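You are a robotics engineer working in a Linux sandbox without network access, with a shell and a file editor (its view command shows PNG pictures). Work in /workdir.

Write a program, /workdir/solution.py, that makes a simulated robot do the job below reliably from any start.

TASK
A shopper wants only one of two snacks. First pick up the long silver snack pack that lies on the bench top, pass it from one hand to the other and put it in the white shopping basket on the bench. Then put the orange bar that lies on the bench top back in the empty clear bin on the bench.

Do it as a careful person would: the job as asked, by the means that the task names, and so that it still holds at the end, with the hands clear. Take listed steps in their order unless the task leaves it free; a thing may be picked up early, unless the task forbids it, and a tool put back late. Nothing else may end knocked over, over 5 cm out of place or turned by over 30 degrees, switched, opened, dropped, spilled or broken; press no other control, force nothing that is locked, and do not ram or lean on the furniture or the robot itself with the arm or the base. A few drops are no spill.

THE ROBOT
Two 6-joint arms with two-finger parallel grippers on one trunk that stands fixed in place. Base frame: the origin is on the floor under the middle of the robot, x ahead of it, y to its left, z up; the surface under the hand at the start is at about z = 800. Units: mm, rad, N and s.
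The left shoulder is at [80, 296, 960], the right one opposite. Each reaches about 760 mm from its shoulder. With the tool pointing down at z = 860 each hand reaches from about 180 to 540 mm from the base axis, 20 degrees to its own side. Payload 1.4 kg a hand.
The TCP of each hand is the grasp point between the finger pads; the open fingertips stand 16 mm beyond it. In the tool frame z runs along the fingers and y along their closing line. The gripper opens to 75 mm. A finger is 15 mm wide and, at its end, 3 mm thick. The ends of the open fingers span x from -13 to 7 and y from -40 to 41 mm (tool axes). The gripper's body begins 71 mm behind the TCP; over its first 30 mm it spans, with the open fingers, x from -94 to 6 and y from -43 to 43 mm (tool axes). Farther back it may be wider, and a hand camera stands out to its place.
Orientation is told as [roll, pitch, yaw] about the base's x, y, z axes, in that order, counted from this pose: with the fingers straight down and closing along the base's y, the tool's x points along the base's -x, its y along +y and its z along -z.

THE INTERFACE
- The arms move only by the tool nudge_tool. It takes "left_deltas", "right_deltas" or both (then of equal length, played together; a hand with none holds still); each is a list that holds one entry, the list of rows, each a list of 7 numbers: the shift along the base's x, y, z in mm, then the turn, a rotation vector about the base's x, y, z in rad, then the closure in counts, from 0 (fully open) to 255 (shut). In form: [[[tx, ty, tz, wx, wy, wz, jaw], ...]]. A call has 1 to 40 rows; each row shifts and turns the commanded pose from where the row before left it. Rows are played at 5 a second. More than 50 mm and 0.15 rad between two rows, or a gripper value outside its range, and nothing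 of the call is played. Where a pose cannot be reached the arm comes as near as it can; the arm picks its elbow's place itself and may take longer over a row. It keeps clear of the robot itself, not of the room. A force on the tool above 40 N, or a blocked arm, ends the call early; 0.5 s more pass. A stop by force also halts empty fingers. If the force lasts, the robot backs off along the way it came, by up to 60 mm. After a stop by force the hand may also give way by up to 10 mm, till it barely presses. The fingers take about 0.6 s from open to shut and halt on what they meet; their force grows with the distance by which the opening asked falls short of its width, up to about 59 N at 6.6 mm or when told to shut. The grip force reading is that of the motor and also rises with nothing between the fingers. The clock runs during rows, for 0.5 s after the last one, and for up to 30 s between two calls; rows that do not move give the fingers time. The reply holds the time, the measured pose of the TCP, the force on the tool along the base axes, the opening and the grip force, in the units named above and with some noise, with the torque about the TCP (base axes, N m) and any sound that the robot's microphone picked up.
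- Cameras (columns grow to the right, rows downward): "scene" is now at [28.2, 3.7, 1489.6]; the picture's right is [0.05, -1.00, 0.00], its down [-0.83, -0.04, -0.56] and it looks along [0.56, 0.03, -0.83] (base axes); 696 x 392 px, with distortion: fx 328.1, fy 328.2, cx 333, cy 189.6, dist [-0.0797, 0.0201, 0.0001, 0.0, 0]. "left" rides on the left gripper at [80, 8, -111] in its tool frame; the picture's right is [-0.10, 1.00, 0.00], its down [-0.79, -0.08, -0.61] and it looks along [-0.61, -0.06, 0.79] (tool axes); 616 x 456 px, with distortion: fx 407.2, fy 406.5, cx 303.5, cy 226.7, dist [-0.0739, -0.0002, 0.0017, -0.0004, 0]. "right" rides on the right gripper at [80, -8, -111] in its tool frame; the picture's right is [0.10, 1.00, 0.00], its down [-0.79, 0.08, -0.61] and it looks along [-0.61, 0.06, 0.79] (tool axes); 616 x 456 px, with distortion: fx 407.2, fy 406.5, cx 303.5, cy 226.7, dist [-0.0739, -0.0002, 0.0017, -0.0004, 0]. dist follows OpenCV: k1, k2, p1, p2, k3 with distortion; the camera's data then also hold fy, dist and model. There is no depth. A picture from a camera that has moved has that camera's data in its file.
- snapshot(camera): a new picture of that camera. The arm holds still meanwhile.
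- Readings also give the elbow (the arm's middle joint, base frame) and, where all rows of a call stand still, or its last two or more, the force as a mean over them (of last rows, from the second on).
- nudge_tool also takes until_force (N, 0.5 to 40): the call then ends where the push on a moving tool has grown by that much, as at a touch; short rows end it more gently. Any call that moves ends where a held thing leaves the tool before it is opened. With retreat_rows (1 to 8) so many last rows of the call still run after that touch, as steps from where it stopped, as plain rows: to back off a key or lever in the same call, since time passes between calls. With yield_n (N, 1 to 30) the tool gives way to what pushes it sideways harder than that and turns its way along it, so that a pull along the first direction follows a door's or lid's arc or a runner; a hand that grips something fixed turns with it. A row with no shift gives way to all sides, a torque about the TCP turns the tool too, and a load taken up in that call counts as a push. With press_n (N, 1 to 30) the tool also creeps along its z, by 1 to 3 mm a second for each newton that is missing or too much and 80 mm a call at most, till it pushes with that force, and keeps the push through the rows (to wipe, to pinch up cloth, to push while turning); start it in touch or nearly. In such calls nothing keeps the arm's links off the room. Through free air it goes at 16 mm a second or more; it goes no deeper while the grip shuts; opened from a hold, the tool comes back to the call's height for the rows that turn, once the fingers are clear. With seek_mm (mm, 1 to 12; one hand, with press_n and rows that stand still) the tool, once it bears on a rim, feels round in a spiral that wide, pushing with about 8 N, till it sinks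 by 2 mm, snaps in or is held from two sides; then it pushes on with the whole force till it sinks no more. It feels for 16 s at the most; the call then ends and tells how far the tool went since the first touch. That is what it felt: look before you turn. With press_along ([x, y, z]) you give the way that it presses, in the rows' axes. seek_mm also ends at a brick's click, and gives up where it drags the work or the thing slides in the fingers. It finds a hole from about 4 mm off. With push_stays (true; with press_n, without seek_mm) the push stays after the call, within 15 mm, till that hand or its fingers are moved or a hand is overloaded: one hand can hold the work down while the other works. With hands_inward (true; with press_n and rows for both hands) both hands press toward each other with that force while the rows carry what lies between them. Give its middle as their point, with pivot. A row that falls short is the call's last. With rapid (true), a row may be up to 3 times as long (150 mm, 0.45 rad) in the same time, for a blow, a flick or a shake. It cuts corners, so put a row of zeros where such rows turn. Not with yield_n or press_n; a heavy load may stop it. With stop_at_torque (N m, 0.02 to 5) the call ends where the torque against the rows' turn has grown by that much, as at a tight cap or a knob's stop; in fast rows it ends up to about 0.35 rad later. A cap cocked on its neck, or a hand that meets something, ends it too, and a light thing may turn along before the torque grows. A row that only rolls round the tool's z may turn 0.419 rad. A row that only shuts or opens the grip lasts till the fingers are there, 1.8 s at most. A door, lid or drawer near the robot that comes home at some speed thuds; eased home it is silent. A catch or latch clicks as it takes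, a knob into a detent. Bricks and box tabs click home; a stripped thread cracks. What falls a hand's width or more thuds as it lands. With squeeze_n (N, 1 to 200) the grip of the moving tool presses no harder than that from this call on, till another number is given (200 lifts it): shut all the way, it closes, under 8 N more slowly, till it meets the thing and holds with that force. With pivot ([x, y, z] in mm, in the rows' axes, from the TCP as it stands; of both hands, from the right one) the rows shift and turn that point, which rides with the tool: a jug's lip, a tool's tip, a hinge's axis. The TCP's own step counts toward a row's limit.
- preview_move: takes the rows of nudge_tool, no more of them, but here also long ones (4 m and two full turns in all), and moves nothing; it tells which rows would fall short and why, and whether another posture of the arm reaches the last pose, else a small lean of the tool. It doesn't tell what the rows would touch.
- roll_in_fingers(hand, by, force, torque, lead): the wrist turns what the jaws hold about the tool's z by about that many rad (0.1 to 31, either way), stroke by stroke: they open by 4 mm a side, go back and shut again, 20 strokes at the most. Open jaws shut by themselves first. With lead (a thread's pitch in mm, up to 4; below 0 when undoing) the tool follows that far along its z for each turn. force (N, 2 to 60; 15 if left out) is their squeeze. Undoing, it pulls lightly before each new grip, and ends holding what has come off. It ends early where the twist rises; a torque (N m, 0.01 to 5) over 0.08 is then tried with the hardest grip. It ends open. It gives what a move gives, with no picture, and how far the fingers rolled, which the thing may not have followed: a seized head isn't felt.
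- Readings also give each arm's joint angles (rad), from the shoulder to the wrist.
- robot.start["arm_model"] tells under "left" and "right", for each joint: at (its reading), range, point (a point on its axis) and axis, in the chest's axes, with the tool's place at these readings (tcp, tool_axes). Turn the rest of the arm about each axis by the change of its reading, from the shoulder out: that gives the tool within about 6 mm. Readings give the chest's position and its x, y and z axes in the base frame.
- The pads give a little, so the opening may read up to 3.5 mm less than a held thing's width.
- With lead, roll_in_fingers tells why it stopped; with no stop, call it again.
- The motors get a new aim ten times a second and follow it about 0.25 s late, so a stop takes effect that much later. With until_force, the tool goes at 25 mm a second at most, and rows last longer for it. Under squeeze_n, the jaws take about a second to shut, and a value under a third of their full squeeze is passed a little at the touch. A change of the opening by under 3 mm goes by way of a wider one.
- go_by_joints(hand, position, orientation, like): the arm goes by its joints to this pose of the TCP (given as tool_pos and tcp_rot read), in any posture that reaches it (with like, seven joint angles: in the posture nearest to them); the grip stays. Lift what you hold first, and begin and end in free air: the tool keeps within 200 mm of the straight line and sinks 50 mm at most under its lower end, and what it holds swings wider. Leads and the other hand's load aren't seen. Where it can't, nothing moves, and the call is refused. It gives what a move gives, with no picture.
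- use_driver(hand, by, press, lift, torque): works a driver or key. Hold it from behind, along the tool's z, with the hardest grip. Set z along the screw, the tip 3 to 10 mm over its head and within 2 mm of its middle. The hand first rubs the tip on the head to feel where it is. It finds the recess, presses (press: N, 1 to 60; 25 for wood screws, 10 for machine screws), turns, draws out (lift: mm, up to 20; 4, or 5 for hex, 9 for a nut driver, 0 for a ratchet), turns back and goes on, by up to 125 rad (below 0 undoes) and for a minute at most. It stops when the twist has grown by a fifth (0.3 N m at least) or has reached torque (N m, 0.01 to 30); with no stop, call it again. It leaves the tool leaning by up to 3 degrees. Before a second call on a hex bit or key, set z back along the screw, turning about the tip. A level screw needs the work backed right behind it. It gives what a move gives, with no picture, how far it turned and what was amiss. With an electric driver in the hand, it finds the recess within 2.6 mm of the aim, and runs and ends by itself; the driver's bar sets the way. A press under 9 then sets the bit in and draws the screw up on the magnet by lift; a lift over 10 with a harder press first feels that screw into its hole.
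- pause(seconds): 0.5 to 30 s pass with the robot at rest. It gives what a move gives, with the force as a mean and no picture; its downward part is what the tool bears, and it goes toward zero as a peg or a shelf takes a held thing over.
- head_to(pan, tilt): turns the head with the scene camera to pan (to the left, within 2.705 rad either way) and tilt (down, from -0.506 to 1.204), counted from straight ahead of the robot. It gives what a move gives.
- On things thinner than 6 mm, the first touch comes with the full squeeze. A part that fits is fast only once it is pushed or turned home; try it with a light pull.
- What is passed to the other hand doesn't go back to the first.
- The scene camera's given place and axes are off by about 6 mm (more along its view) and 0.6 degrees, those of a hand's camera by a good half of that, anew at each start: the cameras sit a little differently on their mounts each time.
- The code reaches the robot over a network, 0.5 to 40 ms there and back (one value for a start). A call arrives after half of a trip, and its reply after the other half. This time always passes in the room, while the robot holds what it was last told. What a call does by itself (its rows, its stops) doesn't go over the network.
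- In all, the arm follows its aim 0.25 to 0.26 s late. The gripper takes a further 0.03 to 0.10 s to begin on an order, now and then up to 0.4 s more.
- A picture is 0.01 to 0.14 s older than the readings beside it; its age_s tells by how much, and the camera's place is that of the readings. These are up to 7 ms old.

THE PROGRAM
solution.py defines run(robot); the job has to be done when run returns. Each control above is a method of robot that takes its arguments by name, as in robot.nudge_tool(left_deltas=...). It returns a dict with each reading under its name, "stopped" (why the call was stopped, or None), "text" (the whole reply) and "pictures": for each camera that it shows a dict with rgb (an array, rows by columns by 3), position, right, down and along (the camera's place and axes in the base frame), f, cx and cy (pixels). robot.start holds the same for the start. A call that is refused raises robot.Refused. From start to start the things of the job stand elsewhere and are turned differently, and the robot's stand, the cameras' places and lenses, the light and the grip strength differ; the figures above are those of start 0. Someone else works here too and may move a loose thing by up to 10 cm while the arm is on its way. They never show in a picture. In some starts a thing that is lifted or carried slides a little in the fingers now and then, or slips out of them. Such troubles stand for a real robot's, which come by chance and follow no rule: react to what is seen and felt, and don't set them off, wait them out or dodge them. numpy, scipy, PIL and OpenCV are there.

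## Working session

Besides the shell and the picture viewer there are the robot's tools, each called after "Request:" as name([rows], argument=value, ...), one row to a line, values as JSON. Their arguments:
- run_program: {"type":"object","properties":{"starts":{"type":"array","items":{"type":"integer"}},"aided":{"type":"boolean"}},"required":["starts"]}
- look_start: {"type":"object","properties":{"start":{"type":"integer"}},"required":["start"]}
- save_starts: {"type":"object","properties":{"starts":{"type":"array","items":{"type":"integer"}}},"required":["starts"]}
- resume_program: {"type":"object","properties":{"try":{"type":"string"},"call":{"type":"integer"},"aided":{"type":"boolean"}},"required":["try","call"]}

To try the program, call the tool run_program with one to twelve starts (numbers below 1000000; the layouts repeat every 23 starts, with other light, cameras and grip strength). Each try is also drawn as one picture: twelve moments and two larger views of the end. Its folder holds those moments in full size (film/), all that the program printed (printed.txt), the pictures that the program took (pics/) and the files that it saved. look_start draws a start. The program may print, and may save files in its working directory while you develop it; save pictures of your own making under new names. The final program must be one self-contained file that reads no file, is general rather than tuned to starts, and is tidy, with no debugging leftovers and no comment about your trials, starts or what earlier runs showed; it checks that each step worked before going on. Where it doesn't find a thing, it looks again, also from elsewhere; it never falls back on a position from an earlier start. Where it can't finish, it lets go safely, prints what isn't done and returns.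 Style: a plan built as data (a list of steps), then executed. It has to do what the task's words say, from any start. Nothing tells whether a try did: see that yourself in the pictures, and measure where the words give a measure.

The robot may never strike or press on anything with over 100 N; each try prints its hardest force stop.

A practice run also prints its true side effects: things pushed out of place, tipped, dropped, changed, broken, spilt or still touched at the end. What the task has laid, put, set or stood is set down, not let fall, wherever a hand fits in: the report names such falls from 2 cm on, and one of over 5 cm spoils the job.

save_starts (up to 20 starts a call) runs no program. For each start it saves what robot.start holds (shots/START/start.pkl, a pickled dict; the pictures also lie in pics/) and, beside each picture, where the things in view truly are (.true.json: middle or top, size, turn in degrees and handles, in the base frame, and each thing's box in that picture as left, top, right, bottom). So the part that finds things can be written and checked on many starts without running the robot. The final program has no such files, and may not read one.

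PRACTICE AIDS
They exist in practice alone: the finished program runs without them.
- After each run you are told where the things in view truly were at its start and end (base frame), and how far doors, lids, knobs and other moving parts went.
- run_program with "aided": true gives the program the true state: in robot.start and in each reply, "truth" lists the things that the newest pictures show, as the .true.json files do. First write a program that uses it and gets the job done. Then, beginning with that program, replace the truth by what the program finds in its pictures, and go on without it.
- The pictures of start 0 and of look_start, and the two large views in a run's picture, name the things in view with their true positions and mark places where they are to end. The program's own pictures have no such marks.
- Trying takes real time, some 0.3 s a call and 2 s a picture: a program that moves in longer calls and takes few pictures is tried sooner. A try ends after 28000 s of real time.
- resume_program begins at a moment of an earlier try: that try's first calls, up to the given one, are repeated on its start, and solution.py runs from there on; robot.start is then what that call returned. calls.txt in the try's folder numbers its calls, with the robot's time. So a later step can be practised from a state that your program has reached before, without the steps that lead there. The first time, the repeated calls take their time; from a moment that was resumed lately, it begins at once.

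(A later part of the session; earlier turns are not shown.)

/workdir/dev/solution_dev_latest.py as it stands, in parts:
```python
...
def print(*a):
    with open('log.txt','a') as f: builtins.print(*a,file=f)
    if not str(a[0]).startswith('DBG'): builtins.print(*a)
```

View /workdir/runs/025_start214/film.png

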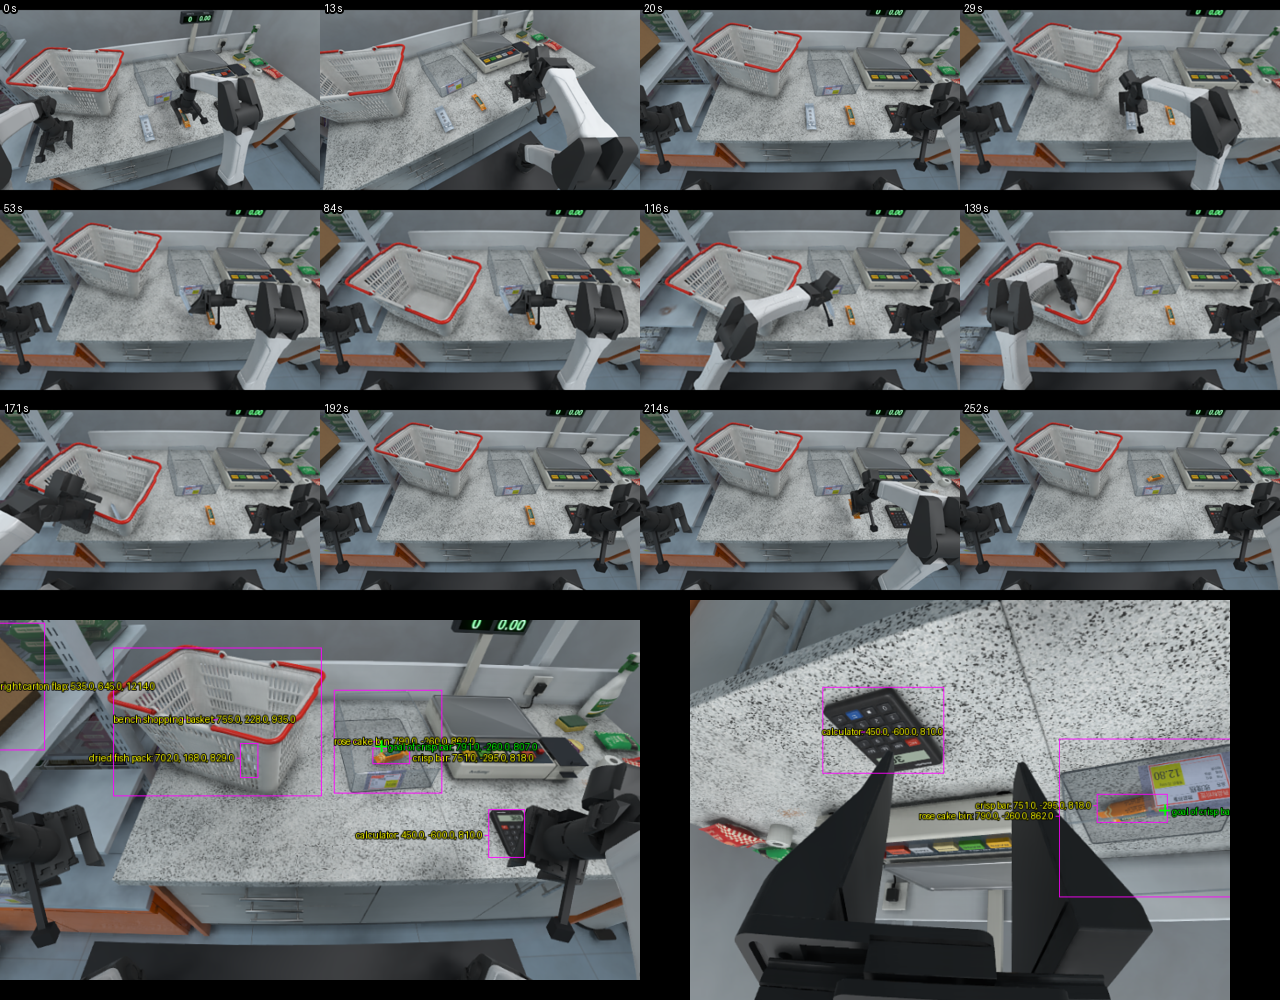

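Request:
run_program(starts=[219,220,221,222,223,224,225,226,227,228,229])

```text
start 219: the program ran to its end; ended at 243 s after 148 calls; force stops 0; side effects: none; picture: runs/026_start219/film.png
truly, at the start (base frame, mm): dried fish pack middle [410.0, -50.0, 810.0], turned -90.0 degrees; bench shopping basket middle [754.0, 287.0, 935.0], turned 15.0 degrees; crisp bar middle [410.0, -270.0, 814.0], turned -90.0 degrees; rose cake bin middle [790.0, -191.0, 862.0], turned -66.0 degrees; calculator middle [400.0, -550.0, 810.0], turned -90.0 degrees; bars key middle [642.0, -468.0, 880.0], slid to -0.0 (shut 0.0, open 3.0); left basket handle middle [551.0, 234.0, 1077.0], turned to -0.0 degrees (shut 0.0, open 120.0); bags key middle [642.0, -518.0, 880.0], slid to -0.0 (shut 0.0, open 3.0); second bench drawer middle [540.0, 154.0, 564.0], slid to 0.0 (shut 0.0, open 455.0)
truly, at the end (base frame, mm): dried fish pack middle [720.0, 234.0, 829.0], turned 85.0 degrees; bench shopping basket middle [756.0, 289.0, 935.0], turned 16.0 degrees; crisp bar middle [742.0, -162.0, 818.0], turned 9.0 degrees; rose cake bin middle [790.0, -191.0, 862.0], turned -66.0 degrees; calculator middle [400.0, -550.0, 810.0], turned -90.0 degrees; left basket handle middle [554.0, 233.0, 1077.0], turned to -0.0 degrees (shut 0.0, open 120.0); bars key middle [642.0, -468.0, 880.0], slid to -0.0 (shut 0.0, open 3.0); right carton flap middle [485.0, 695.0, 1214.0], turned to 12.0 degrees (shut 0.0, open 270.0); bags key middle [642.0, -518.0, 880.0], slid to -0.0 (shut 0.0, open 3.0); crackers key middle [642.0, -567.0, 880.0], slid to -0.0 (shut 0.0, open 3.0)
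truly, parts that move: bars key slides from 0 (shut) to 3 (open) mm: -0 at the start, -0 to -0 on the way, -0 at the end; left basket handle turns from 0 (shut) to 120 (open) degrees: -0 at the start, -0 to -0 on the way, -0 at the end; bags key slides from 0 (shut) to 3 (open) mm: -0 at the start, -0 to -0 on the way, -0 at the end; second bench drawer slides from 0 (shut) to 455 (open) mm: 0 at the start, 0 to 0 on the way, 0 at the end; right carton flap turns from 0 (shut) to 270 (open) degrees: 12 at the start, 12 to 12 on the way, 12 at the end; crackers key slides from 0 (shut) to 3 (open) mm: -0 at the start, -0 to -0 on the way, -0 at the end; right basket handle turns from 0 (shut) to 120 (open) degrees: -0 at the start, -0 to -0 on the way, -0 at the end; third bench drawer slides from 0 (shut) to 455 (open) mm: 0 at the start, 0 to 0 on the way, 0 at the end
Done: the silver pack is in the basket and the orange bar in the bin.

start 220: the program ran to its end; ended at 245 s after 152 calls; force stops 0; side effects: none; picture: runs/026_start220/film.png
truly, at the start (base frame, mm): dried fish pack middle [360.0, -100.0, 810.0], turned -90.0 degrees; bench shopping basket middle [625.0, 235.0, 935.0], turned 70.0 degrees; crisp bar middle [360.0, -320.0, 814.0], turned -90.0 degrees; rose cake bin middle [684.0, -280.0, 862.0], turned -109.0 degrees; bars key middle [592.0, -518.0, 880.0], slid to -0.0 (shut 0.0, open 3.0); left basket handle middle [555.0, 38.0, 1077.0], turned to -0.0 degrees (shut 0.0, open 120.0); second bench drawer middle [490.0, 104.0, 564.0], slid to 0.0 (shut 0.0, open 455.0)
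truly, at the end (base frame, mm): dried fish pack middle [636.0, 193.0, 829.0], turned 136.0 degrees; bench shopping basket middle [622.0, 241.0, 935.0], turned 72.0 degrees; crisp bar middle [613.0, -304.0, 818.0], turned -109.0 degrees; rose cake bin middle [684.0, -280.0, 862.0], turned -108.0 degrees; calculator middle [350.0, -600.0, 810.0], turned -90.0 degrees; right carton flap middle [435.0, 645.0, 1214.0], turned to 12.0 degrees (shut 0.0, open 270.0); bars key middle [592.0, -518.0, 880.0], slid to -0.0 (shut 0.0, open 3.0); bags key middle [592.0, -568.0, 880.0], slid to -0.0 (shut 0.0, open 3.0); crackers key middle [592.0, -617.0, 880.0], slid to -0.0 (shut 0.0, open 3.0); right basket handle middle [687.0, 440.0, 1077.0], turned to -0.0 degrees (shut 0.0, open 120.0); tare key middle [592.0, -667.0, 880.0], slid to -0.0 (shut 0.0, open 3.0)
truly, parts that move: bars key slides from 0 (shut) to 3 (open) mm: -0 at the start, -0 to -0 on the way, -0 at the end; left basket handle turns from 0 (shut) to 120 (open) degrees: -0 at the start, -0 to -0 on the way, -0 at the end; second bench drawer slides from 0 (shut) to 455 (open) mm: 0 at the start, 0 to 0 on the way, 0 at the end; right carton flap turns from 0 (shut) to 270 (open) degrees: 12 at the start, 12 to 12 on the way, 12 at the end; bags key slides from 0 (shut) to 3 (open) mm: -0 at the start, -0 to -0 on the way, -0 at the end; crackers key slides from 0 (shut) to 3 (open) mm: -0 at the start, -0 to -0 on the way, -0 at the end; right basket handle turns from 0 (shut) to 120 (open) degrees: -0 at the start, -0 to -0 on the way, -0 at the end; third bench drawer slides from 0 (shut) to 455 (open) mm: 0 at the start, 0 to 0 on the way, 0 at the end
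Done: the silver pack is in the basket and the orange bar in the bin.

start 221: the program ran to its end; ended at 236 s after 152 calls; force stops 0; side effects: none; picture: runs/026_start221/film.png
truly, at the start (base frame, mm): dried fish pack middle [360.0, 0.0, 810.0], turned -90.0 degrees; bench shopping basket middle [676.0, 280.0, 935.0], turned 19.0 degrees; crisp bar middle [360.0, -220.0, 814.0], turned -90.0 degrees; rose cake bin middle [669.0, -170.0, 862.0], turned -90.0 degrees; calculator middle [350.0, -500.0, 810.0], turned -90.0 degrees; bags key middle [592.0, -468.0, 880.0], slid to -0.0 (shut 0.0, open 3.0); crackers key middle [592.0, -517.0, 880.0], slid to -0.0 (shut 0.0, open 3.0); left basket handle middle [477.0, 214.0, 1077.0], turned to -0.0 degrees (shut 0.0, open 120.0); right carton flap middle [435.0, 745.0, 1214.0], turned to 12.0 degrees (shut 0.0, open 270.0); price scale middle [761.0, -590.0, 992.0], turned -90.0 degrees
truly, at the end (base frame, mm): dried fish pack middle [627.0, 247.0, 829.0], turned 68.0 degrees; bench shopping basket middle [674.0, 286.0, 935.0], turned 20.0 degrees; crisp bar middle [594.0, -223.0, 818.0], turned -91.0 degrees; rose cake bin middle [669.0, -170.0, 862.0], turned -90.0 degrees; calculator middle [350.0, -500.0, 810.0], turned -90.0 degrees; left basket handle middle [477.0, 215.0, 1077.0], turned to -0.0 degrees (shut 0.0, open 120.0); bars key middle [592.0, -418.0, 880.0], slid to -0.0 (shut 0.0, open 3.0); bags key middle [592.0, -468.0, 880.0], slid to -0.0 (shut 0.0, open 3.0); crackers key middle [592.0, -517.0, 880.0], slid to -0.0 (shut 0.0, open 3.0); tare key middle [592.0, -567.0, 880.0], slid to -0.0 (shut 0.0, open 3.0); print key middle [592.0, -616.0, 880.0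], slid to -0.0 (shut 0.0, open 3.0)
truly, parts that move: bags key slides from 0 (shut) to 3 (open) mm: -0 at the start, -0 to -0 on the way, -0 at the end; crackers key slides from 0 (shut) to 3 (open) mm: -0 at the start, -0 to -0 on the way, -0 at the end; left basket handle turns from 0 (shut) to 120 (open) degrees: -0 at the start, -0 to 0.6 on the way, -0 at the end; right carton flap turns from 0 (shut) to 270 (open) degrees: 12 at the start, 12 to 12 on the way, 12 at the end; bars key slides from 0 (shut) to 3 (open) mm: -0 at the start, -0 to -0 on the way, -0 at the end; tare key slides from 0 (shut) to 3 (open) mm: -0 at the start, -0 to -0 on the way, -0 at the end; print key slides from 0 (shut) to 3 (open) mm: -0 at the start, -0 to -0 on the way, -0 at the end; second bench drawer slides from 0 (shut) to 455 (open) mm: 0 at the start, 0 to 0 on the way, 0 at the end
Done: the silver pack is in the basket and the orange bar in the bin.

start 222: the program ran to its end; ended at 238 s after 152 calls; force stops 0; side effects: none; picture: runs/026_start222/film.png
truly, at the start (base frame, mm): dried fish pack middle [460.0, -100.0, 810.0], turned -90.0 degrees; bench shopping basket middle [728.0, 248.0, 935.0], turned -53.0 degrees; crisp bar middle [460.0, -320.0, 814.0], turned -90.0 degrees; rose cake bin middle [769.0, -270.0, 862.0], turned -90.0 degrees; calculator middle [450.0, -600.0, 810.0], turned -90.0 degrees; left basket handle middle [602.0, 415.0, 1077.0], turned to -0.0 degrees (shut 0.0, open 120.0); top bench drawer middle [590.0, 104.0, 686.0], slid to 0.0 (shut 0.0, open 455.0)
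truly, at the end (base frame, mm): dried fish pack middle [729.0, 283.0, 829.0], turned -124.0 degrees; bench shopping basket middle [725.0, 250.0, 935.0], turned -52.0 degrees; crisp bar middle [722.0, -241.0, 818.0], turned -11.0 degrees; rose cake bin middle [769.0, -270.0, 862.0], turned -90.0 degrees; calculator middle [450.0, -600.0, 810.0], turned -90.0 degrees; left basket handle middle [595.0, 414.0, 1077.0], turned to -0.0 degrees (shut 0.0, open 120.0); right carton flap middle [535.0, 645.0, 1214.0], turned to 12.0 degrees (shut 0.0, open 270.0)
truly, parts that move: left basket handle turns from 0 (shut) to 120 (open) degrees: -0 at the start, -0 to 0.3 on the way, -0 at the end; top bench drawer slides from 0 (shut) to 455 (open) mm: 0 at the start, 0 to 0 on the way, 0 at the end; right carton flap turns from 0 (shut) to 270 (open) degrees: 12 at the start, 12 to 12 on the way, 12 at the end; second bench drawer slides from 0 (shut) to 455 (open) mm: 0 at the start, 0 to 0 on the way, 0 at the end; right basket handle turns from 0 (shut) to 120 (open) degrees: -0 at the start, -0 to -0 on the way, -0 at the end; bars key slides from 0 (shut) to 3 (open) mm: -0 at the start, -0 to -0 on the way, -0 at the end; bags key slides from 0 (shut) to 3 (open) mm: -0 at the start, -0 to -0 on the way, -0 at the end; crackers key slides from 0 (shut) to 3 (open) mm: -0 at the start, -0 to -0 on the way, -0 at the end
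Done: the silver pack is in the basket and the orange bar in the bin.

start 223: the program ran to its end; ended at 245 s after 145 calls; force stops 0; side effects: none; picture: runs/026_start223/film.png
truly, at the start (base frame, mm): dried fish pack middle [410.0, -50.0, 810.0], turned -90.0 degrees; bench shopping basket middle [678.0, 304.0, 935.0], turned -108.0 degrees; crisp bar middle [410.0, -270.0, 814.0], turned -90.0 degrees; rose cake bin middle [723.0, -234.0, 862.0], turned 107.0 degrees; calculator middle [400.0, -550.0, 810.0], turned -90.0 degrees; bars key middle [642.0, -468.0, 880.0], slid to -0.0 (shut 0.0, open 3.0); right basket handle middle [612.0, 105.0, 1077.0], turned to -0.0 degrees (shut 0.0, open 120.0); second bench drawer middle [540.0, 154.0, 564.0], slid to 0.0 (shut 0.0, open 455.0)
truly, at the end (base frame, mm): dried fish pack middle [671.0, 220.0, 829.0], turned 111.0 degrees; bench shopping basket middle [676.0, 287.0, 935.0], turned -112.0 degrees; crisp bar middle [648.0, -209.0, 818.0], turned 10.0 degrees; rose cake bin middle [723.0, -234.0, 862.0], turned 107.0 degrees; calculator middle [400.0, -550.0, 810.0], turned -90.0 degrees; bars key middle [642.0, -468.0, 880.0], slid to -0.0 (shut 0.0, open 3.0); bags key middle [642.0, -518.0, 880.0], slid to -0.0 (shut 0.0, open 3.0); right carton flap middle [485.0, 695.0, 1214.0], turned to 12.0 degrees (shut 0.0, open 270.0); crackers key middle [642.0, -567.0, 880.0], slid to -0.0 (shut 0.0, open 3.0)
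truly, parts that move: bars key slides from 0 (shut) to 3 (open) mm: -0 at the start, -0 to -0 on the way, -0 at the end; right basket handle turns from 0 (shut) to 120 (open) degrees: -0 at the start, -0 to -0 on the way, -0 at the end; second bench drawer slides from 0 (shut) to 455 (open) mm: 0 at the start, 0 to 0 on the way, 0 at the end; right carton flap turns from 0 (shut) to 270 (open) degrees: 12 at the start, 12 to 12 on the way, 12 at the end; bags key slides from 0 (shut) to 3 (open) mm: -0 at the start, -0 to -0 on the way, -0 at the end; crackers key slides from 0 (shut) to 3 (open) mm: -0 at the start, -0 to -0 on the way, -0 at the end; left basket handle turns from 0 (shut) to 120 (open) degrees: -0 at the start, -0 to -0 on the way, -0 at the end; third bench drawer slides from 0 (shut) to 455 (open) mm: 0 at the start, 0 to 0 on the way, 0 at the end
Done: the silver pack is in the basket and the orange bar in the bin.

start 224: the program ran to its end; ended at 198 s after 128 calls; force stops 0; side effects: none; picture: runs/026_start224/film.png
truly, at the start (base frame, mm): dried fish pack middle [360.0, 0.0, 810.0], turned -90.0 degrees; bench shopping basket middle [515.0, 290.0, 935.0], turned 169.0 degrees; crisp bar middle [360.0, -220.0, 814.0], turned -90.0 degrees; rose cake bin middle [672.0, -188.0, 862.0], turned 83.0 degrees; right basket handle middle [309.0, 330.0, 1077.0], turned to -0.0 degrees (shut 0.0, open 120.0); calculator middle [350.0, -500.0, 810.0], turned -90.0 degrees; crackers key middle [592.0, -517.0, 880.0], slid to -0.0 (shut 0.0, open 3.0); second bench drawer middle [490.0, 204.0, 564.0], slid to 0.0 (shut 0.0, open 455.0); left basket handle middle [720.0, 251.0, 1077.0], turned to -0.0 degrees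 (shut 0.0, open 120.0); price scale middle [761.0, -590.0, 992.0], turned -90.0 degrees
truly, at the end (base frame, mm): dried fish pack middle [469.0, 331.0, 829.0], turned -72.0 degrees; bench shopping basket middle [515.0, 290.0, 935.0], turned 169.0 degrees; crisp bar middle [688.0, -158.0, 818.0], turned -61.0 degrees; rose cake bin middle [673.0, -188.0, 862.0], turned 83.0 degrees; right basket handle middle [309.0, 330.0, 1077.0], turned to -0.0 degrees (shut 0.0, open 120.0); calculator middle [350.0, -500.0, 810.0], turned -90.0 degrees; bars key middle [592.0, -418.0, 880.0], slid to -0.0 (shut 0.0, open 3.0); bags key middle [592.0, -468.0, 880.0], slid to -0.0 (shut 0.0, open 3.0); crackers key middle [592.0, -517.0, 880.0], slid to -0.0 (shut 0.0, open 3.0); tare key middle [592.0, -567.0, 880.0], slid to -0.0 (shut 0.0, open 3.0); print key middle [592.0, -616.0, 880.0], slid to -0.0 (shut 0.0, open 3.0)
truly, parts that move: right basket handle turns from 0 (shut) to 120 (open) degrees: -0 at the start, -0 to -0 on the way, -0 at the end; crackers key slides from 0 (shut) to 3 (open) mm: -0 at the start, -0 to -0 on the way, -0 at the end; second bench drawer slides from 0 (shut) to 455 (open) mm: 0 at the start, 0 to 0 on the way, 0 at the end; left basket handle turns from 0 (shut) to 120 (open) degrees: -0 at the start, -0 to -0 on the way, -0 at the end; bags key slides from 0 (shut) to 3 (open) mm: -0 at the start, -0 to -0 on the way, -0 at the end; bars key slides from 0 (shut) to 3 (open) mm: -0 at the start, -0 to -0 on the way, -0 at the end; right carton flap turns from 0 (shut) to 270 (open) degrees: 12 at the start, 12 to 12 on the way, 12 at the end; tare key slides from 0 (shut) to 3 (open) mm: -0 at the start, -0 to -0 on the way, -0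 at the end
Done: the silver pack is in the basket and the orange bar in the bin.

start 225: the program ran to its end; ended at 227 s after 148 calls; force stops 0; side effects: none; picture: runs/026_start225/film.png
truly, at the start (base frame, mm): dried fish pack middle [410.0, 0.0, 810.0], turned -90.0 degrees; bench shopping basket middle [587.0, 374.0, 935.0], turned -102.0 degrees; crisp bar middle [410.0, -220.0, 814.0], turned -90.0 degrees; rose cake bin middle [772.0, -170.0, 862.0], turned -104.0 degrees; calculator middle [400.0, -500.0, 810.0], turned -90.0 degrees; bags key middle [642.0, -468.0, 880.0], slid to -0.0 (shut 0.0, open 3.0); crackers key middle [642.0, -517.0, 880.0], slid to -0.0 (shut 0.0, open 3.0); left basket handle middle [631.0, 579.0, 1077.0], turned to -0.0 degrees (shut 0.0, open 120.0); right carton flap middle [485.0, 745.0, 1214.0], turned to 12.0 degrees (shut 0.0, open 270.0); right basket handle middle [543.0, 169.0, 1077.0], turned to -0.0 degrees (shut 0.0, open 120.0); left bench cupboard door middle [349.0, -405.0, 457.0], turned to 0.0 degrees (shut 0.0, open 108.0)
truly, at the end (base frame, mm): dried fish pack middle [576.0, 344.0, 829.0], turned 106.0 degrees; bench shopping basket middle [577.0, 380.0, 935.0], turned -101.0 degrees; crisp bar middle [691.0, -191.0, 818.0], turned -103.0 degrees; rose cake bin middle [772.0, -170.0, 862.0], turned -104.0 degrees; calculator middle [400.0, -500.0, 810.0], turned -90.0 degrees; right basket handle middle [536.0, 174.0, 1077.0], turned to -0.0 degrees (shut 0.0, open 120.0); bars key middle [642.0, -418.0, 880.0], slid to -0.0 (shut 0.0, open 3.0); bags key middle [642.0, -468.0, 880.0], slid to -0.0 (shut 0.0, open 3.0); left basket handle middle [618.0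, 585.0, 1077.0], turned to -0.0 degrees (shut 0.0, open 120.0); crackers key middle [642.0, -517.0, 880.0], slid to -0.0 (shut 0.0, open 3.0); tare key middle [642.0, -567.0, 880.0], slid to -0.0 (shut 0.0, open 3.0)
truly, parts that move: bags key slides from 0 (shut) to 3 (open) mm: -0 at the start, -0 to -0 on the way, -0 at the end; crackers key slides from 0 (shut) to 3 (open) mm: -0 at the start, -0 to -0 on the way, -0 at the end; left basket handle turns from 0 (shut) to 120 (open) degrees: -0 at the start, -0 to -0 on the way, -0 at the end; right carton flap turns from 0 (shut) to 270 (open) degrees: 12 at the start, 12 to 12 on the way, 12 at the end; right basket handle turns from 0 (shut) to 120 (open) degrees: -0 at the start, -0 to -0 on the way, -0 at the end; left bench cupboard door turns from 0 (shut) to 108 (open) degrees: 0 at the start, 0 to 0 on the way, 0 at the end; bars key slides from 0 (shut) to 3 (open) mm: -0 at the start, -0 to -0 on the way, -0 at the end; tare key slides from 0 (shut) to 3 (open) mm: -0 at the start, -0 to -0 on the way, -0 at the end
Done: the silver pack is in the basket and the orange bar in the bin.

start 226: the program ran to its end; ended at 257 s after 149 calls; force stops 0; side effects: none; picture: runs/026_start226/film.png
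truly, at the start (base frame, mm): dried fish pack middle [410.0, -50.0, 810.0], turned -90.0 degrees; bench shopping basket middle [789.0, 250.0, 935.0], turned 65.0 degrees; crisp bar middle [410.0, -270.0, 814.0], turned -90.0 degrees; rose cake bin middle [687.0, -251.0, 862.0], turned -98.0 degrees; calculator middle [400.0, -550.0, 810.0], turned -90.0 degrees; bars key middle [642.0, -468.0, 880.0], slid to -0.0 (shut 0.0, open 3.0); bags key middle [642.0, -518.0, 880.0], slid to -0.0 (shut 0.0, open 3.0); second bench drawer middle [540.0, 154.0, 564.0], slid to 0.0 (shut 0.0, open 455.0); left basket handle middle [702.0, 60.0, 1077.0], turned to -0.0 degrees (shut 0.0, open 120.0)
truly, at the end (base frame, mm): dried fish pack middle [730.0, 188.0, 829.0], turned 11.0 degrees; bench shopping basket middle [793.0, 240.0, 935.0], turned 64.0 degrees; crisp bar middle [624.0, -192.0, 818.0], turned -96.0 degrees; rose cake bin middle [687.0, -251.0, 862.0], turned -97.0 degrees; calculator middle [400.0, -550.0, 810.0], turned -90.0 degrees; bars key middle [642.0, -468.0, 880.0], slid to -0.0 (shut 0.0, open 3.0); right carton flap middle [485.0, 695.0, 1214.0], turned to 12.0 degrees (shut 0.0, open 270.0); bags key middle [642.0, -518.0, 880.0], slid to -0.0 (shut 0.0, open 3.0); crackers key middle [642.0, -567.0, 880.0], slid to -0.0 (shut 0.0, open 3.0)
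truly, parts that move: bars key slides from 0 (shut) to 3 (open) mm: -0 at the start, -0 to -0 on the way, -0 at the end; bags key slides from 0 (shut) to 3 (open) mm: -0 at the start, -0 to -0 on the way, -0 at the end; second bench drawer slides from 0 (shut) to 455 (open) mm: 0 at the start, 0 to 0 on the way, 0 at the end; left basket handle turns from 0 (shut) to 120 (open) degrees: -0 at the start, -0 to -0 on the way, -0 at the end; right carton flap turns from 0 (shut) to 270 (open) degrees: 12 at the start, 12 to 12 on the way, 12 at the end; crackers key slides from 0 (shut) to 3 (open) mm: -0 at the start, -0 to -0 on the way, -0 at the end; right basket handle turns from 0 (shut) to 120 (open) degrees: -0 at the start, -0 to -0 on the way, -0 at the end; third bench drawer slides from 0 (shut) to 455 (open) mm: 0 at the start, 0 to 0 on the way, 0 at the end
Done: the silver pack is in the basket and the orange bar in the bin.

start 227: the program ran to its end; ended at 228 s after 153 calls; force stops 0; side effects: none; picture: runs/026_start227/film.png
truly, at the start (base frame, mm): dried fish pack middle [410.0, -50.0, 810.0], turned -90.0 degrees; bench shopping basket middle [552.0, 238.0, 935.0], turned 90.0 degrees; crisp bar middle [410.0, -270.0, 814.0], turned -90.0 degrees; rose cake bin middle [768.0, -222.0, 862.0], turned 114.0 degrees; calculator middle [400.0, -550.0, 810.0], turned -90.0 degrees; bars key middle [642.0, -468.0, 880.0], slid to -0.0 (shut 0.0, open 3.0); right basket handle middle [551.0, 447.0, 1077.0], turned to -0.0 degrees (shut 0.0, open 120.0); bags key middle [642.0, -518.0, 880.0], slid to -0.0 (shut 0.0, open 3.0); right carton flap middle [485.0, 695.0, 1214.0], turned to 12.0 degrees (shut 0.0,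 open 270.0); left basket handle middle [553.0, 29.0, 1077.0], turned to -0.0 degrees (shut 0.0, open 120.0)
truly, at the end (base frame, mm): dried fish pack middle [525.0, 189.0, 829.0], turned 29.0 degrees; bench shopping basket middle [549.0, 230.0, 935.0], turned 88.0 degrees; crisp bar middle [726.0, -199.0, 818.0], turned 16.0 degrees; rose cake bin middle [768.0, -222.0, 862.0], turned 114.0 degrees; calculator middle [400.0, -550.0, 810.0], turned -90.0 degrees; right basket handle middle [558.0, 439.0, 1077.0], turned to -0.0 degrees (shut 0.0, open 120.0); bars key middle [642.0, -468.0, 880.0], slid to -0.0 (shut 0.0, open 3.0); bags key middle [642.0, -518.0, 880.0], slid to -0.0 (shut 0.0, open 3.0); right carton flap middle [485.0, 695.0, 1214.0], turned to 12.0 degrees (shut 0.0, open 270.0); crackers key middle [642.0, -567.0, 880.0], slid to -0.0 (shut 0.0, open 3.0)
truly, parts that move: bars key slides from 0 (shut) to 3 (open) mm: -0 at the start, -0 to -0 on the way, -0 at the end; right basket handle turns from 0 (shut) to 120 (open) degrees: -0 at the start, -0 to -0 on the way, -0 at the end; bags key slides from 0 (shut) to 3 (open) mm: -0 at the start, -0 to -0 on the way, -0 at the end; right carton flap turns from 0 (shut) to 270 (open) degrees: 12 at the start, 12 to 12 on the way, 12 at the end; left basket handle turns from 0 (shut) to 120 (open) degrees: -0 at the start, -0 to -0 on the way, -0 at the end; crackers key slides from 0 (shut) to 3 (open) mm: -0 at the start, -0 to -0 on the way, -0 at the end; second bench drawer slides from 0 (shut) to 455 (open) mm: 0 at the start, 0 to 0 on the way, 0 at the end; third bench drawer slides from 0 (shut) to 455 (open) mm: 0 at the start, 0 to 0 on the way, 0 at the end
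Done: the silver pack is in the basket and the orange bar in the bin.

start 228: the program ran to its end; ended at 275 s after 159 calls; force stops 0; side effects: none; picture: runs/026_start228/film.png
truly, at the start (base frame, mm): dried fish pack middle [410.0, -50.0, 810.0], turned -90.0 degrees; bench shopping basket middle [682.0, 164.0, 935.0], turned 1.0 degrees; crisp bar middle [410.0, -270.0, 814.0], turned -90.0 degrees; rose cake bin middle [719.0, -220.0, 862.0], turned -90.0 degrees; calculator middle [400.0, -550.0, 810.0], turned -90.0 degrees; bars key middle [642.0, -468.0, 880.0], slid to -0.0 (shut 0.0, open 3.0); bags key middle [642.0, -518.0, 880.0], slid to -0.0 (shut 0.0, open 3.0); left basket handle middle [473.0, 162.0, 1077.0], turned to -0.0 degrees (shut 0.0, open 120.0); second bench drawer middle [540.0, 154.0, 564.0], slid to 0.0 (shut 0.0, open 455.0); right carton flap middle [485.0, 695.0, 1214.0], turned to 12.0 degrees (shut 0.0, open 270.0)
truly, at the end (base frame, mm): dried fish pack middle [622.0, 119.0, 814.0], turned -87.0 degrees; bench shopping basket middle [692.0, 150.0, 935.0], turned -4.0 degrees; crisp bar middle [667.0, -277.0, 818.0], turned -168.0 degrees; rose cake bin middle [719.0, -220.0, 862.0], turned -90.0 degrees; calculator middle [400.0, -550.0, 810.0], turned -90.0 degrees; left basket handle middle [483.0, 166.0, 1077.0], turned to -0.0 degrees (shut 0.0, open 120.0); bars key middle [642.0, -468.0, 880.0], slid to -0.0 (shut 0.0, open 3.0); bags key middle [642.0, -518.0, 880.0], slid to -0.0 (shut 0.0, open 3.0); right carton flap middle [485.0, 695.0, 1214.0], turned to 12.0 degrees (shut 0.0, open 270.0); crackers key middle [642.0, -567.0, 880.0], slid to -0.0 (shut 0.0, open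 3.0)
truly, parts that move: bars key slides from 0 (shut) to 3 (open) mm: -0 at the start, -0 to -0 on the way, -0 at the end; bags key slides from 0 (shut) to 3 (open) mm: -0 at the start, -0 to -0 on the way, -0 at the end; left basket handle turns from 0 (shut) to 120 (open) degrees: -0 at the start, -0 to 0.1 on the way, -0 at the end; second bench drawer slides from 0 (shut) to 455 (open) mm: 0 at the start, 0 to 0 on the way, 0 at the end; right carton flap turns from 0 (shut) to 270 (open) degrees: 12 at the start, 12 to 12 on the way, 12 at the end; crackers key slides from 0 (shut) to 3 (open) mm: -0 at the start, -0 to -0 on the way, -0 at the end; right basket handle turns from 0 (shut) to 120 (open) degrees: -0 at the start, -0 to -0 on the way, -0 at the end; third bench drawer slides from 0 (shut) to 455 (open) mm: 0 at the start, 0 to 0 on the way, 0 at the end
Done: the silver pack is in the basket and the orange bar in the bin.

start 229: the program ran to its end; ended at 243 s after 154 calls; force stops 0; side effects: none; picture: runs/026_start229/film.png
truly, at the start (base frame, mm): dried fish pack middle [510.0, -50.0, 810.0], turned -90.0 degrees; bench shopping basket middle [705.0, 308.0, 935.0], turned 135.0 degrees; crisp bar middle [510.0, -270.0, 814.0], turned -90.0 degrees; rose cake bin middle [819.0, -220.0, 862.0], turned -90.0 degrees; calculator middle [500.0, -550.0, 810.0], turned -90.0 degrees; right basket handle middle [557.0, 457.0, 1077.0], turned to -0.0 degrees (shut 0.0, open 120.0); top bench drawer middle [640.0, 154.0, 686.0], slid to 0.0 (shut 0.0, open 455.0)
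truly, at the end (base frame, mm): dried fish pack middle [672.0, 303.0, 829.0], turned 20.0 degrees; bench shopping basket middle [708.0, 297.0, 935.0], turned 133.0 degrees; crisp bar middle [764.0, -279.0, 818.0], turned -87.0 degrees; rose cake bin middle [819.0, -220.0, 862.0], turned -90.0 degrees; right basket handle middle [566.0, 451.0, 1077.0], turned to -0.0 degrees (shut 0.0, open 120.0); calculator middle [500.0, -550.0, 810.0], turned -90.0 degrees
truly, parts that move: right basket handle turns from 0 (shut) to 120 (open) degrees: -0 at the start, -0 to 0.1 on the way, -0 at the end; top bench drawer slides from 0 (shut) to 455 (open) mm: 0 at the start, 0 to 0 on the way, 0 at the end; second bench drawer slides from 0 (shut) to 455 (open) mm: 0 at the start, 0 to 0 on the way, 0 at the end; right carton flap turns from 0 (shut) to 270 (open) degrees: 12 at the start, 12 to 12 on the way, 12 at the end; left basket handle turns from 0 (shut) to 120 (open) degrees: -0 at the start, -0 to -0 on the way, -0 at the end; bars key slides from 0 (shut) to 3 (open) mm: -0 at the start, -0 to -0 on the way, -0 at the end; bags key slides from 0 (shut) to 3 (open) mm: -0 at the start, -0 to -0 on the way, -0 at the end; crackers key slides from 0 (shut) to 3 (open) mm: -0 at the start, -0 to -0 on the way, -0 at the end
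Done: the silver pack is in the basket and the orange bar in the bin.
```

```bash
cd /workdir && ls runs/026_start228 runs/026_start228/film && cut -c1-110 runs/026_start228/calls.txt | awk 'NR>=78' | head -90; cat runs/02[56]_start*/printed.txt | sort | uniq -c; cat dev/mont.py
```

```text
runs/026_start228:
calls.txt
film
film.png
pics
printed.txt
solution.py

runs/026_start228/film:
00_0s.png
01_12s.png
02_20s.png
03_43s.png
04_63s.png
05_83s.png
06_120s.png
07_140s.png
08_168s.png
09_216s.png
10_240s.png
11_275s.png
78 119.8 s snapshot
79 130.2 s nudge_tool
80 130.2 s snapshot
81 130.4 s snapshot
82 140.0 s nudge_tool
83 141.9 s nudge_tool
84 142.6 s nudge_tool
85 143.4 s nudge_tool
86 144.1 s nudge_tool
87 144.9 s nudge_tool
88 145.6 s nudge_tool
89 146.5 s nudge_tool
90 147.9 s nudge_tool
91 150.4 s nudge_tool
92 150.4 s snapshot
93 153.0 s nudge_tool
94 158.8 s nudge_tool
95 158.9 s snapshot
96 160.6 s nudge_tool
97 167.5 s nudge_tool
98 169.2 s nudge_tool
99 172.3 s nudge_tool
100 173.2 s nudge_tool
101 177.4 s nudge_tool
102 178.4 s nudge_tool
103 179.9 s nudge_tool
104 181.7 s nudge_tool
105 187.8 s nudge_tool
106 187.8 s snapshot
107 189.3 s nudge_tool
108 196.7 s nudge_tool
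109 198.5 s nudge_tool
110 201.3 s nudge_tool
111 202.3 s nudge_tool
112 204.0 s nudge_tool
113 204.9 s nudge_tool
114 206.3 s nudge_tool
115 208.0 s nudge_tool
116 216.0 s nudge_tool
117 216.0 s snapshot
118 216.3 s snapshot
119 217.6 s snapshot
120 219.1 s nudge_tool
121 221.6 s nudge_tool
122 221.7 s snapshot
123 223.1 s nudge_tool
124 223.2 s snapshot
125 225.0 s nudge_tool
126 225.8 s nudge_tool
127 226.5 s nudge_tool
128 227.2 s nudge_tool
129 228.0 s nudge_tool
130 228.7 s nudge_tool
131 229.5 s nudge_tool
132 230.2 s nudge_tool
133 230.9 s nudge_tool
134 231.7 s nudge_tool
135 232.8 s nudge_tool
136 236.8 s nudge_tool
137 237.7 s nudge_tool
138 239.8 s nudge_tool
139 239.9 s snapshot
140 240.1 s snapshot
141 241.2 s snapshot
142 247.4 s nudge_tool
143 247.4 s snapshot
144 248.5 s snapshot
145 257.5 s nudge_tool
146 259.4 s nudge_tool
147 260.2 s nudge_tool
148 260.9 s nudge_tool
149 261.7 s nudge_tool
150 262.4 s nudge_tool
151 263.2 s nudge_tool
152 263.9 s nudge_tool
153 264.6 s nudge_tool
154 265.6 s nudge_tool
155 266.9 s nudge_tool
156 269.5 s nudge_tool
157 269.5 s snapshot
158 271.1 s nudge_tool
159 275.2 s nudge_tool
     23 Done: the silver pack is in the basket and the orange bar in the bin.
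import sys,glob,numpy as np,cv2
from PIL import Image
# usage: mont.py scale cols files...
k=float(sys.argv[1]); n=int(sys.argv[2]); fs=sys.argv[3:]
ims=[]
for f in fs:
    im=np.array(Image.open(f).convert('RGB')); im=cv2.resize(im,None,fx=k,fy=k,interpolation=cv2.INTER_AREA if k<1 else cv2.INTER_CUBIC)
    cv2.putText(im,'/'.join(f.split('/')[-3::2])[:-4],(2,12),0,.4,(255,0,0)); ims.append(im)
H=max(i.shape[0] for i in ims); W=max(i.shape[1] for i in ims)
ims=[np.pad(i,((0,H-i.shape[0]),(0,W-i.shape[1]),(0,0))) for i in ims]
while len(ims)%n: ims.append(ims[0]*0)
Image.fromarray(np.vstack([np.hstack(ims[i:i+n]) for i in range(0,len(ims),n)])).save('/workdir/dev/o.png')
```

View /workdir/runs/026_start228/film.png

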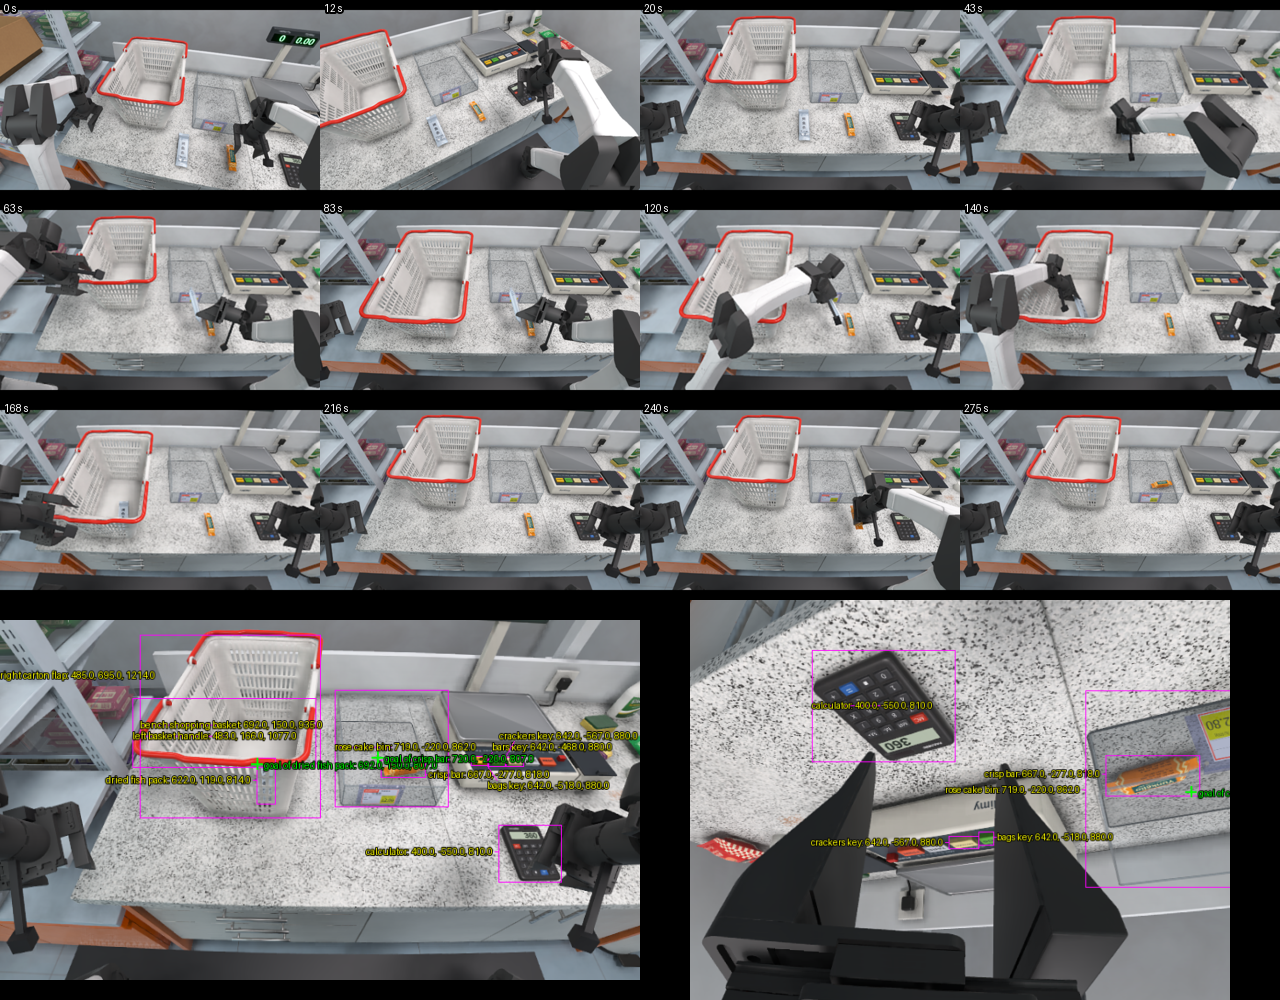

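```bash
cd /workdir && python - <<'E'
import numpy as np
# start: basket0(x,y,a) basket1(x,y,a) pack(x,y,a) bin(x,y,a) bar(x,y,a)
D={207:(598,367,132,597,356,128,586,429,-112,742,-163,76,692,-201,-178),
208:(774,279,34,773,298,37,719,234,72,771,-215,-104,725,-241,-12),
209:(704,382,-84,701,363,-90,712,411,-126,669,-170,-90,656,-113,-38),
210:(726,315,0,725,321,1,659,355,-58,688,-169,-92,621,-189,-89),
211:(732,163,-179,730,160,-180,648,157,5,725,-283,100,677,-251,-13),
212:(698,272,150,697,272,148,640,331,-69,723,-231,-105,644,-271,-108),
213:(750,271,-15,743,256,-19,696,316,-82,787,-178,-79,750,-137,-150),
214:(752,233,69,755,228,68,702,168,20,790,-260,-85,751,-295,-160),
215:(742,296,-28,745,290,-29,697,347,-78,695,-254,96,693,-312,-134),
216:(619,293,-73,615,283,-75,591,339,-50,794,-200,-72,741,-176,6),
217:(614,266,168,612,268,169,551,301,-53,719,-220,-90,670,-272,-172),
218:(729,196,180,734,214,183,666,181,56,688,-318,91,676,-367,-127),
219:(754,287,15,756,289,16,720,234,85,790,-191,-66,742,-162,9),
220:(625,235,70,622,241,72,636,193,136,684,-280,-108,613,-304,-109),
221:(676,280,19,674,286,20,627,247,68,669,-170,-90,594,-223,-91),
222:(728,248,-53,725,250,-52,729,283,-124,769,-270,-90,722,-241,-11),
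223:(678,304,-108,676,287,-112,671,220,111,723,-234,107,648,-209,10),
224:(515,290,169,515,290,169,469,331,-72,673,-188,83,688,-158,-61),
225:(587,374,-102,577,380,-101,576,344,106,772,-170,-104,691,-191,-103),
226:(789,250,65,793,240,64,730,188,11,687,-251,-97,624,-192,-96),
227:(552,238,90,549,230,88,525,189,29,768,-222,114,726,-199,16),
228:(682,164,1,692,150,-4,622,119,-87,719,-220,-90,667,-277,-168),
229:(705,308,135,708,297,133,672,303,20,819,-220,-90,764,-279,-87)}
def R(a): a=np.radians(a); return np.array([[np.cos(a),-np.sin(a)],[np.sin(a),np.cos(a)]])
def margin(t,s,L,foot):
    e=(np.array(s[:2])+np.outer([-1,1],R(s[2])[:,0])*L/2-t[:2])@R(t[2])
    return (np.array(foot)-np.abs(e)).min()
for k,d in D.items():
    d=np.array(d,float)
    print(k,'basket off %2.0f mm %2.0f deg'%(np.hypot(*(d[3:5]-d[:2])),abs(d[5]-d[2])),'pack ends inside by %3.0f'%margin(d[3:6],d[6:9],166,(182,113)),'bar ends inside by %3.0f'%margin(d[9:12],d[12:],125,(175,130)))
E
for d in runs/02[56]_start*; do cmp -s $d/solution.py solution.py || echo differs $d; done
python dev/mont.py 0.5 4 runs/02[56]_start*/film/11_*.png; cp dev/o.png dev/ends.png; ls runs/026_start228/pics | grep png | tr '\n' ' '
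```

```text
207 basket off 11 mm  4 deg pack ends inside by   5 bar ends inside by  31
208 basket off 19 mm  3 deg pack ends inside by  32 bar ends inside by  29
209 basket off 19 mm  6 deg pack ends inside by  53 bar ends inside by  68
210 basket off  6 mm  1 deg pack ends inside by   7 bar ends inside by  60
211 basket off  4 mm  1 deg pack ends inside by  17 bar ends inside by  31
212 basket off  1 mm  2 deg pack ends inside by  36 bar ends inside by  54
213 basket off 17 mm  4 deg pack ends inside by  -2 bar ends inside by  42
214 basket off  6 mm  1 deg pack ends inside by  25 bar ends inside by  28
215 basket off  7 mm  1 deg pack ends inside by  24 bar ends inside by  74
216 basket off 11 mm  2 deg pack ends inside by  46 bar ends inside by  26
217 basket off  3 mm  1 deg pack ends inside by  37 bar ends inside by  19
218 basket off 19 mm  3 deg pack ends inside by  17 bar ends inside by  77
219 basket off  3 mm  1 deg pack ends inside by  -7 bar ends inside by  38
220 basket off  7 mm  2 deg pack ends inside by  10 bar ends inside by  68
221 basket off  6 mm  1 deg pack ends inside by  31 bar ends inside by  54
222 basket off  4 mm  1 deg pack ends inside by  11 bar ends inside by  22
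223 basket off 17 mm  4 deg pack ends inside by  36 bar ends inside by   4
224 basket off  0 mm  0 deg pack ends inside by   9 bar ends inside by  82
225 basket off 12 mm  1 deg pack ends inside by  69 bar ends inside by  55
226 basket off 11 mm  1 deg pack ends inside by  13 bar ends inside by  59
227 basket off  9 mm  2 deg pack ends inside by  19 bar ends inside by  39
228 basket off 17 mm  5 deg pack ends inside by  -5 bar ends inside by  17
229 basket off 11 mm  2 deg pack ends inside by  14 bar ends inside by  54
000_left.png 000_right.png 000_scene.png 001_left.png 002_right.png 005_scene.png 011_scene.png 014_scene.png 017_scene.png 020_scene.png 023_scene.png 024_scene.png 025_scene.png 026_scene.png 027_scene.png 031_right.png 033_right.png 049_right.png 050_scene.png 051_right.png 054_scene.png 069_scene.png 071_right.png 073_right.png 076_left.png 079_left.png 090_scene.png 091_left.png 094_scene.png 095_left.png 108_left.png 112_scene.png 126_scene.png 139_scene.png 140_scene.png 141_scene.png 144_right.png 146_right.png 162_right.png 163_scene.png 164_right.png 166_scene.png 167_right.png 181_right.png 
```

View /workdir/dev/ends.png

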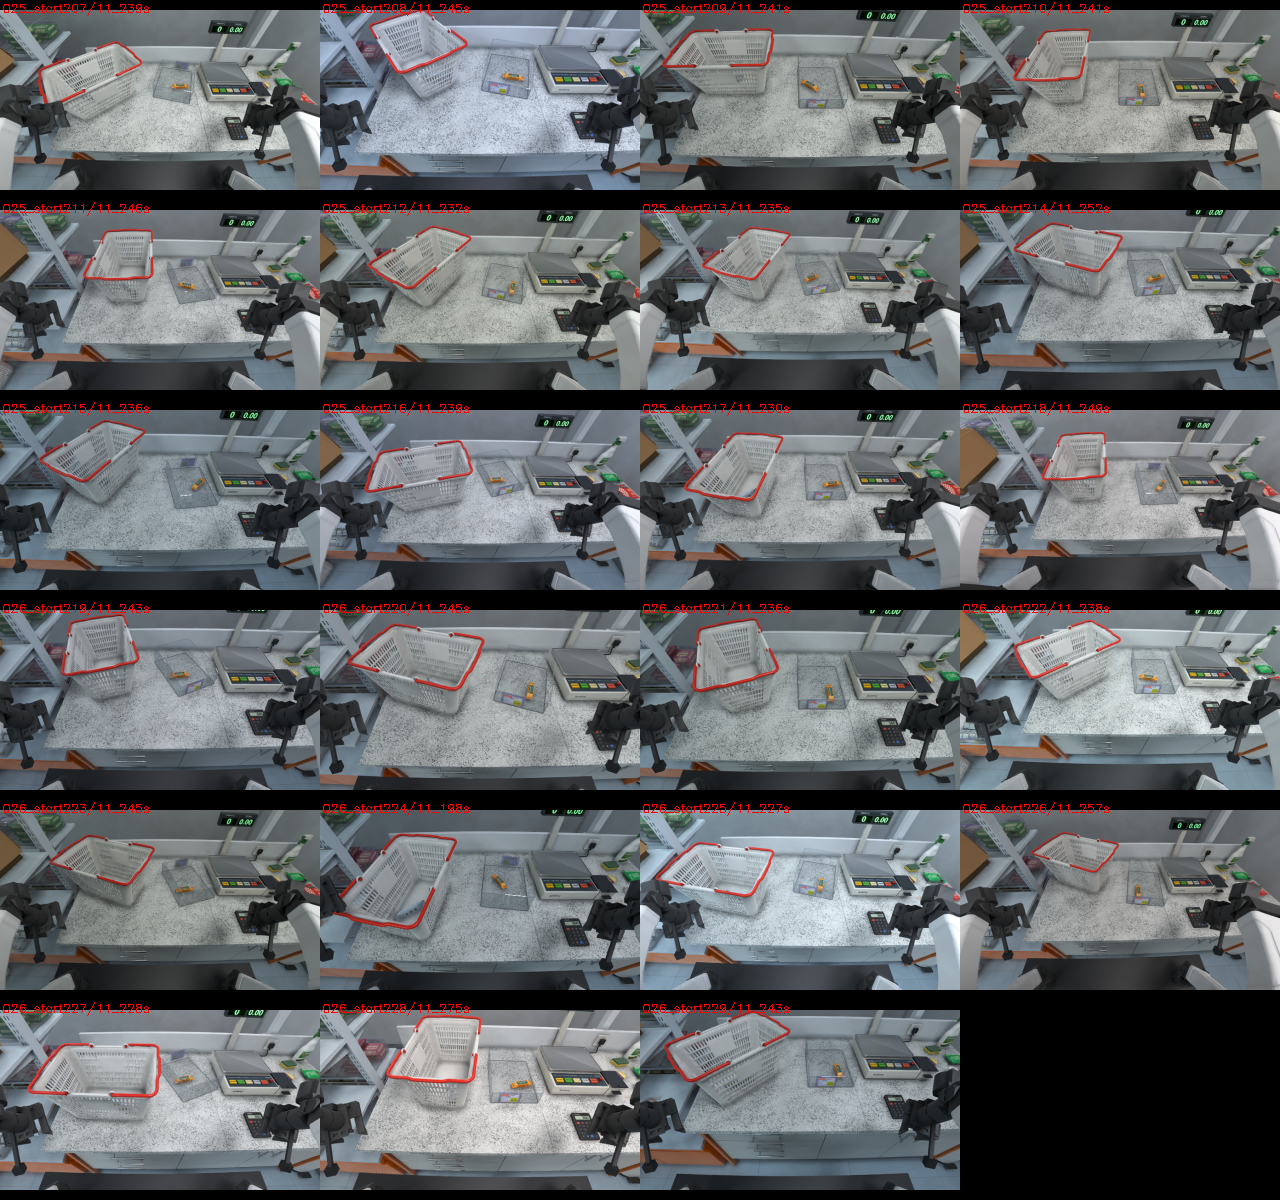

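```bash
cd /workdir && python dev/mont.py 0.36 6 $(for d in runs/02[56]_start*; do ls $d/pics/*_left.png | tail -1; done); cp dev/o.png dev/released.png; for d in runs/02[56]_start*; do echo -n "$(basename $d):$(ls $d/pics/*_scene.png | wc -l) "; done; echo; grep -c DBG solution.py
```

```text
025_start207:22 025_start208:22 025_start209:22 025_start210:22 025_start211:22 025_start212:22 025_start213:22 025_start214:22 025_start215:22 025_start216:22 025_start217:22 025_start218:22 026_start219:22 026_start220:22 026_start221:22 026_start222:22 026_start223:22 026_start224:18 026_start225:22 026_start226:22 026_start227:22 026_start228:23 026_start229:22 
0
```

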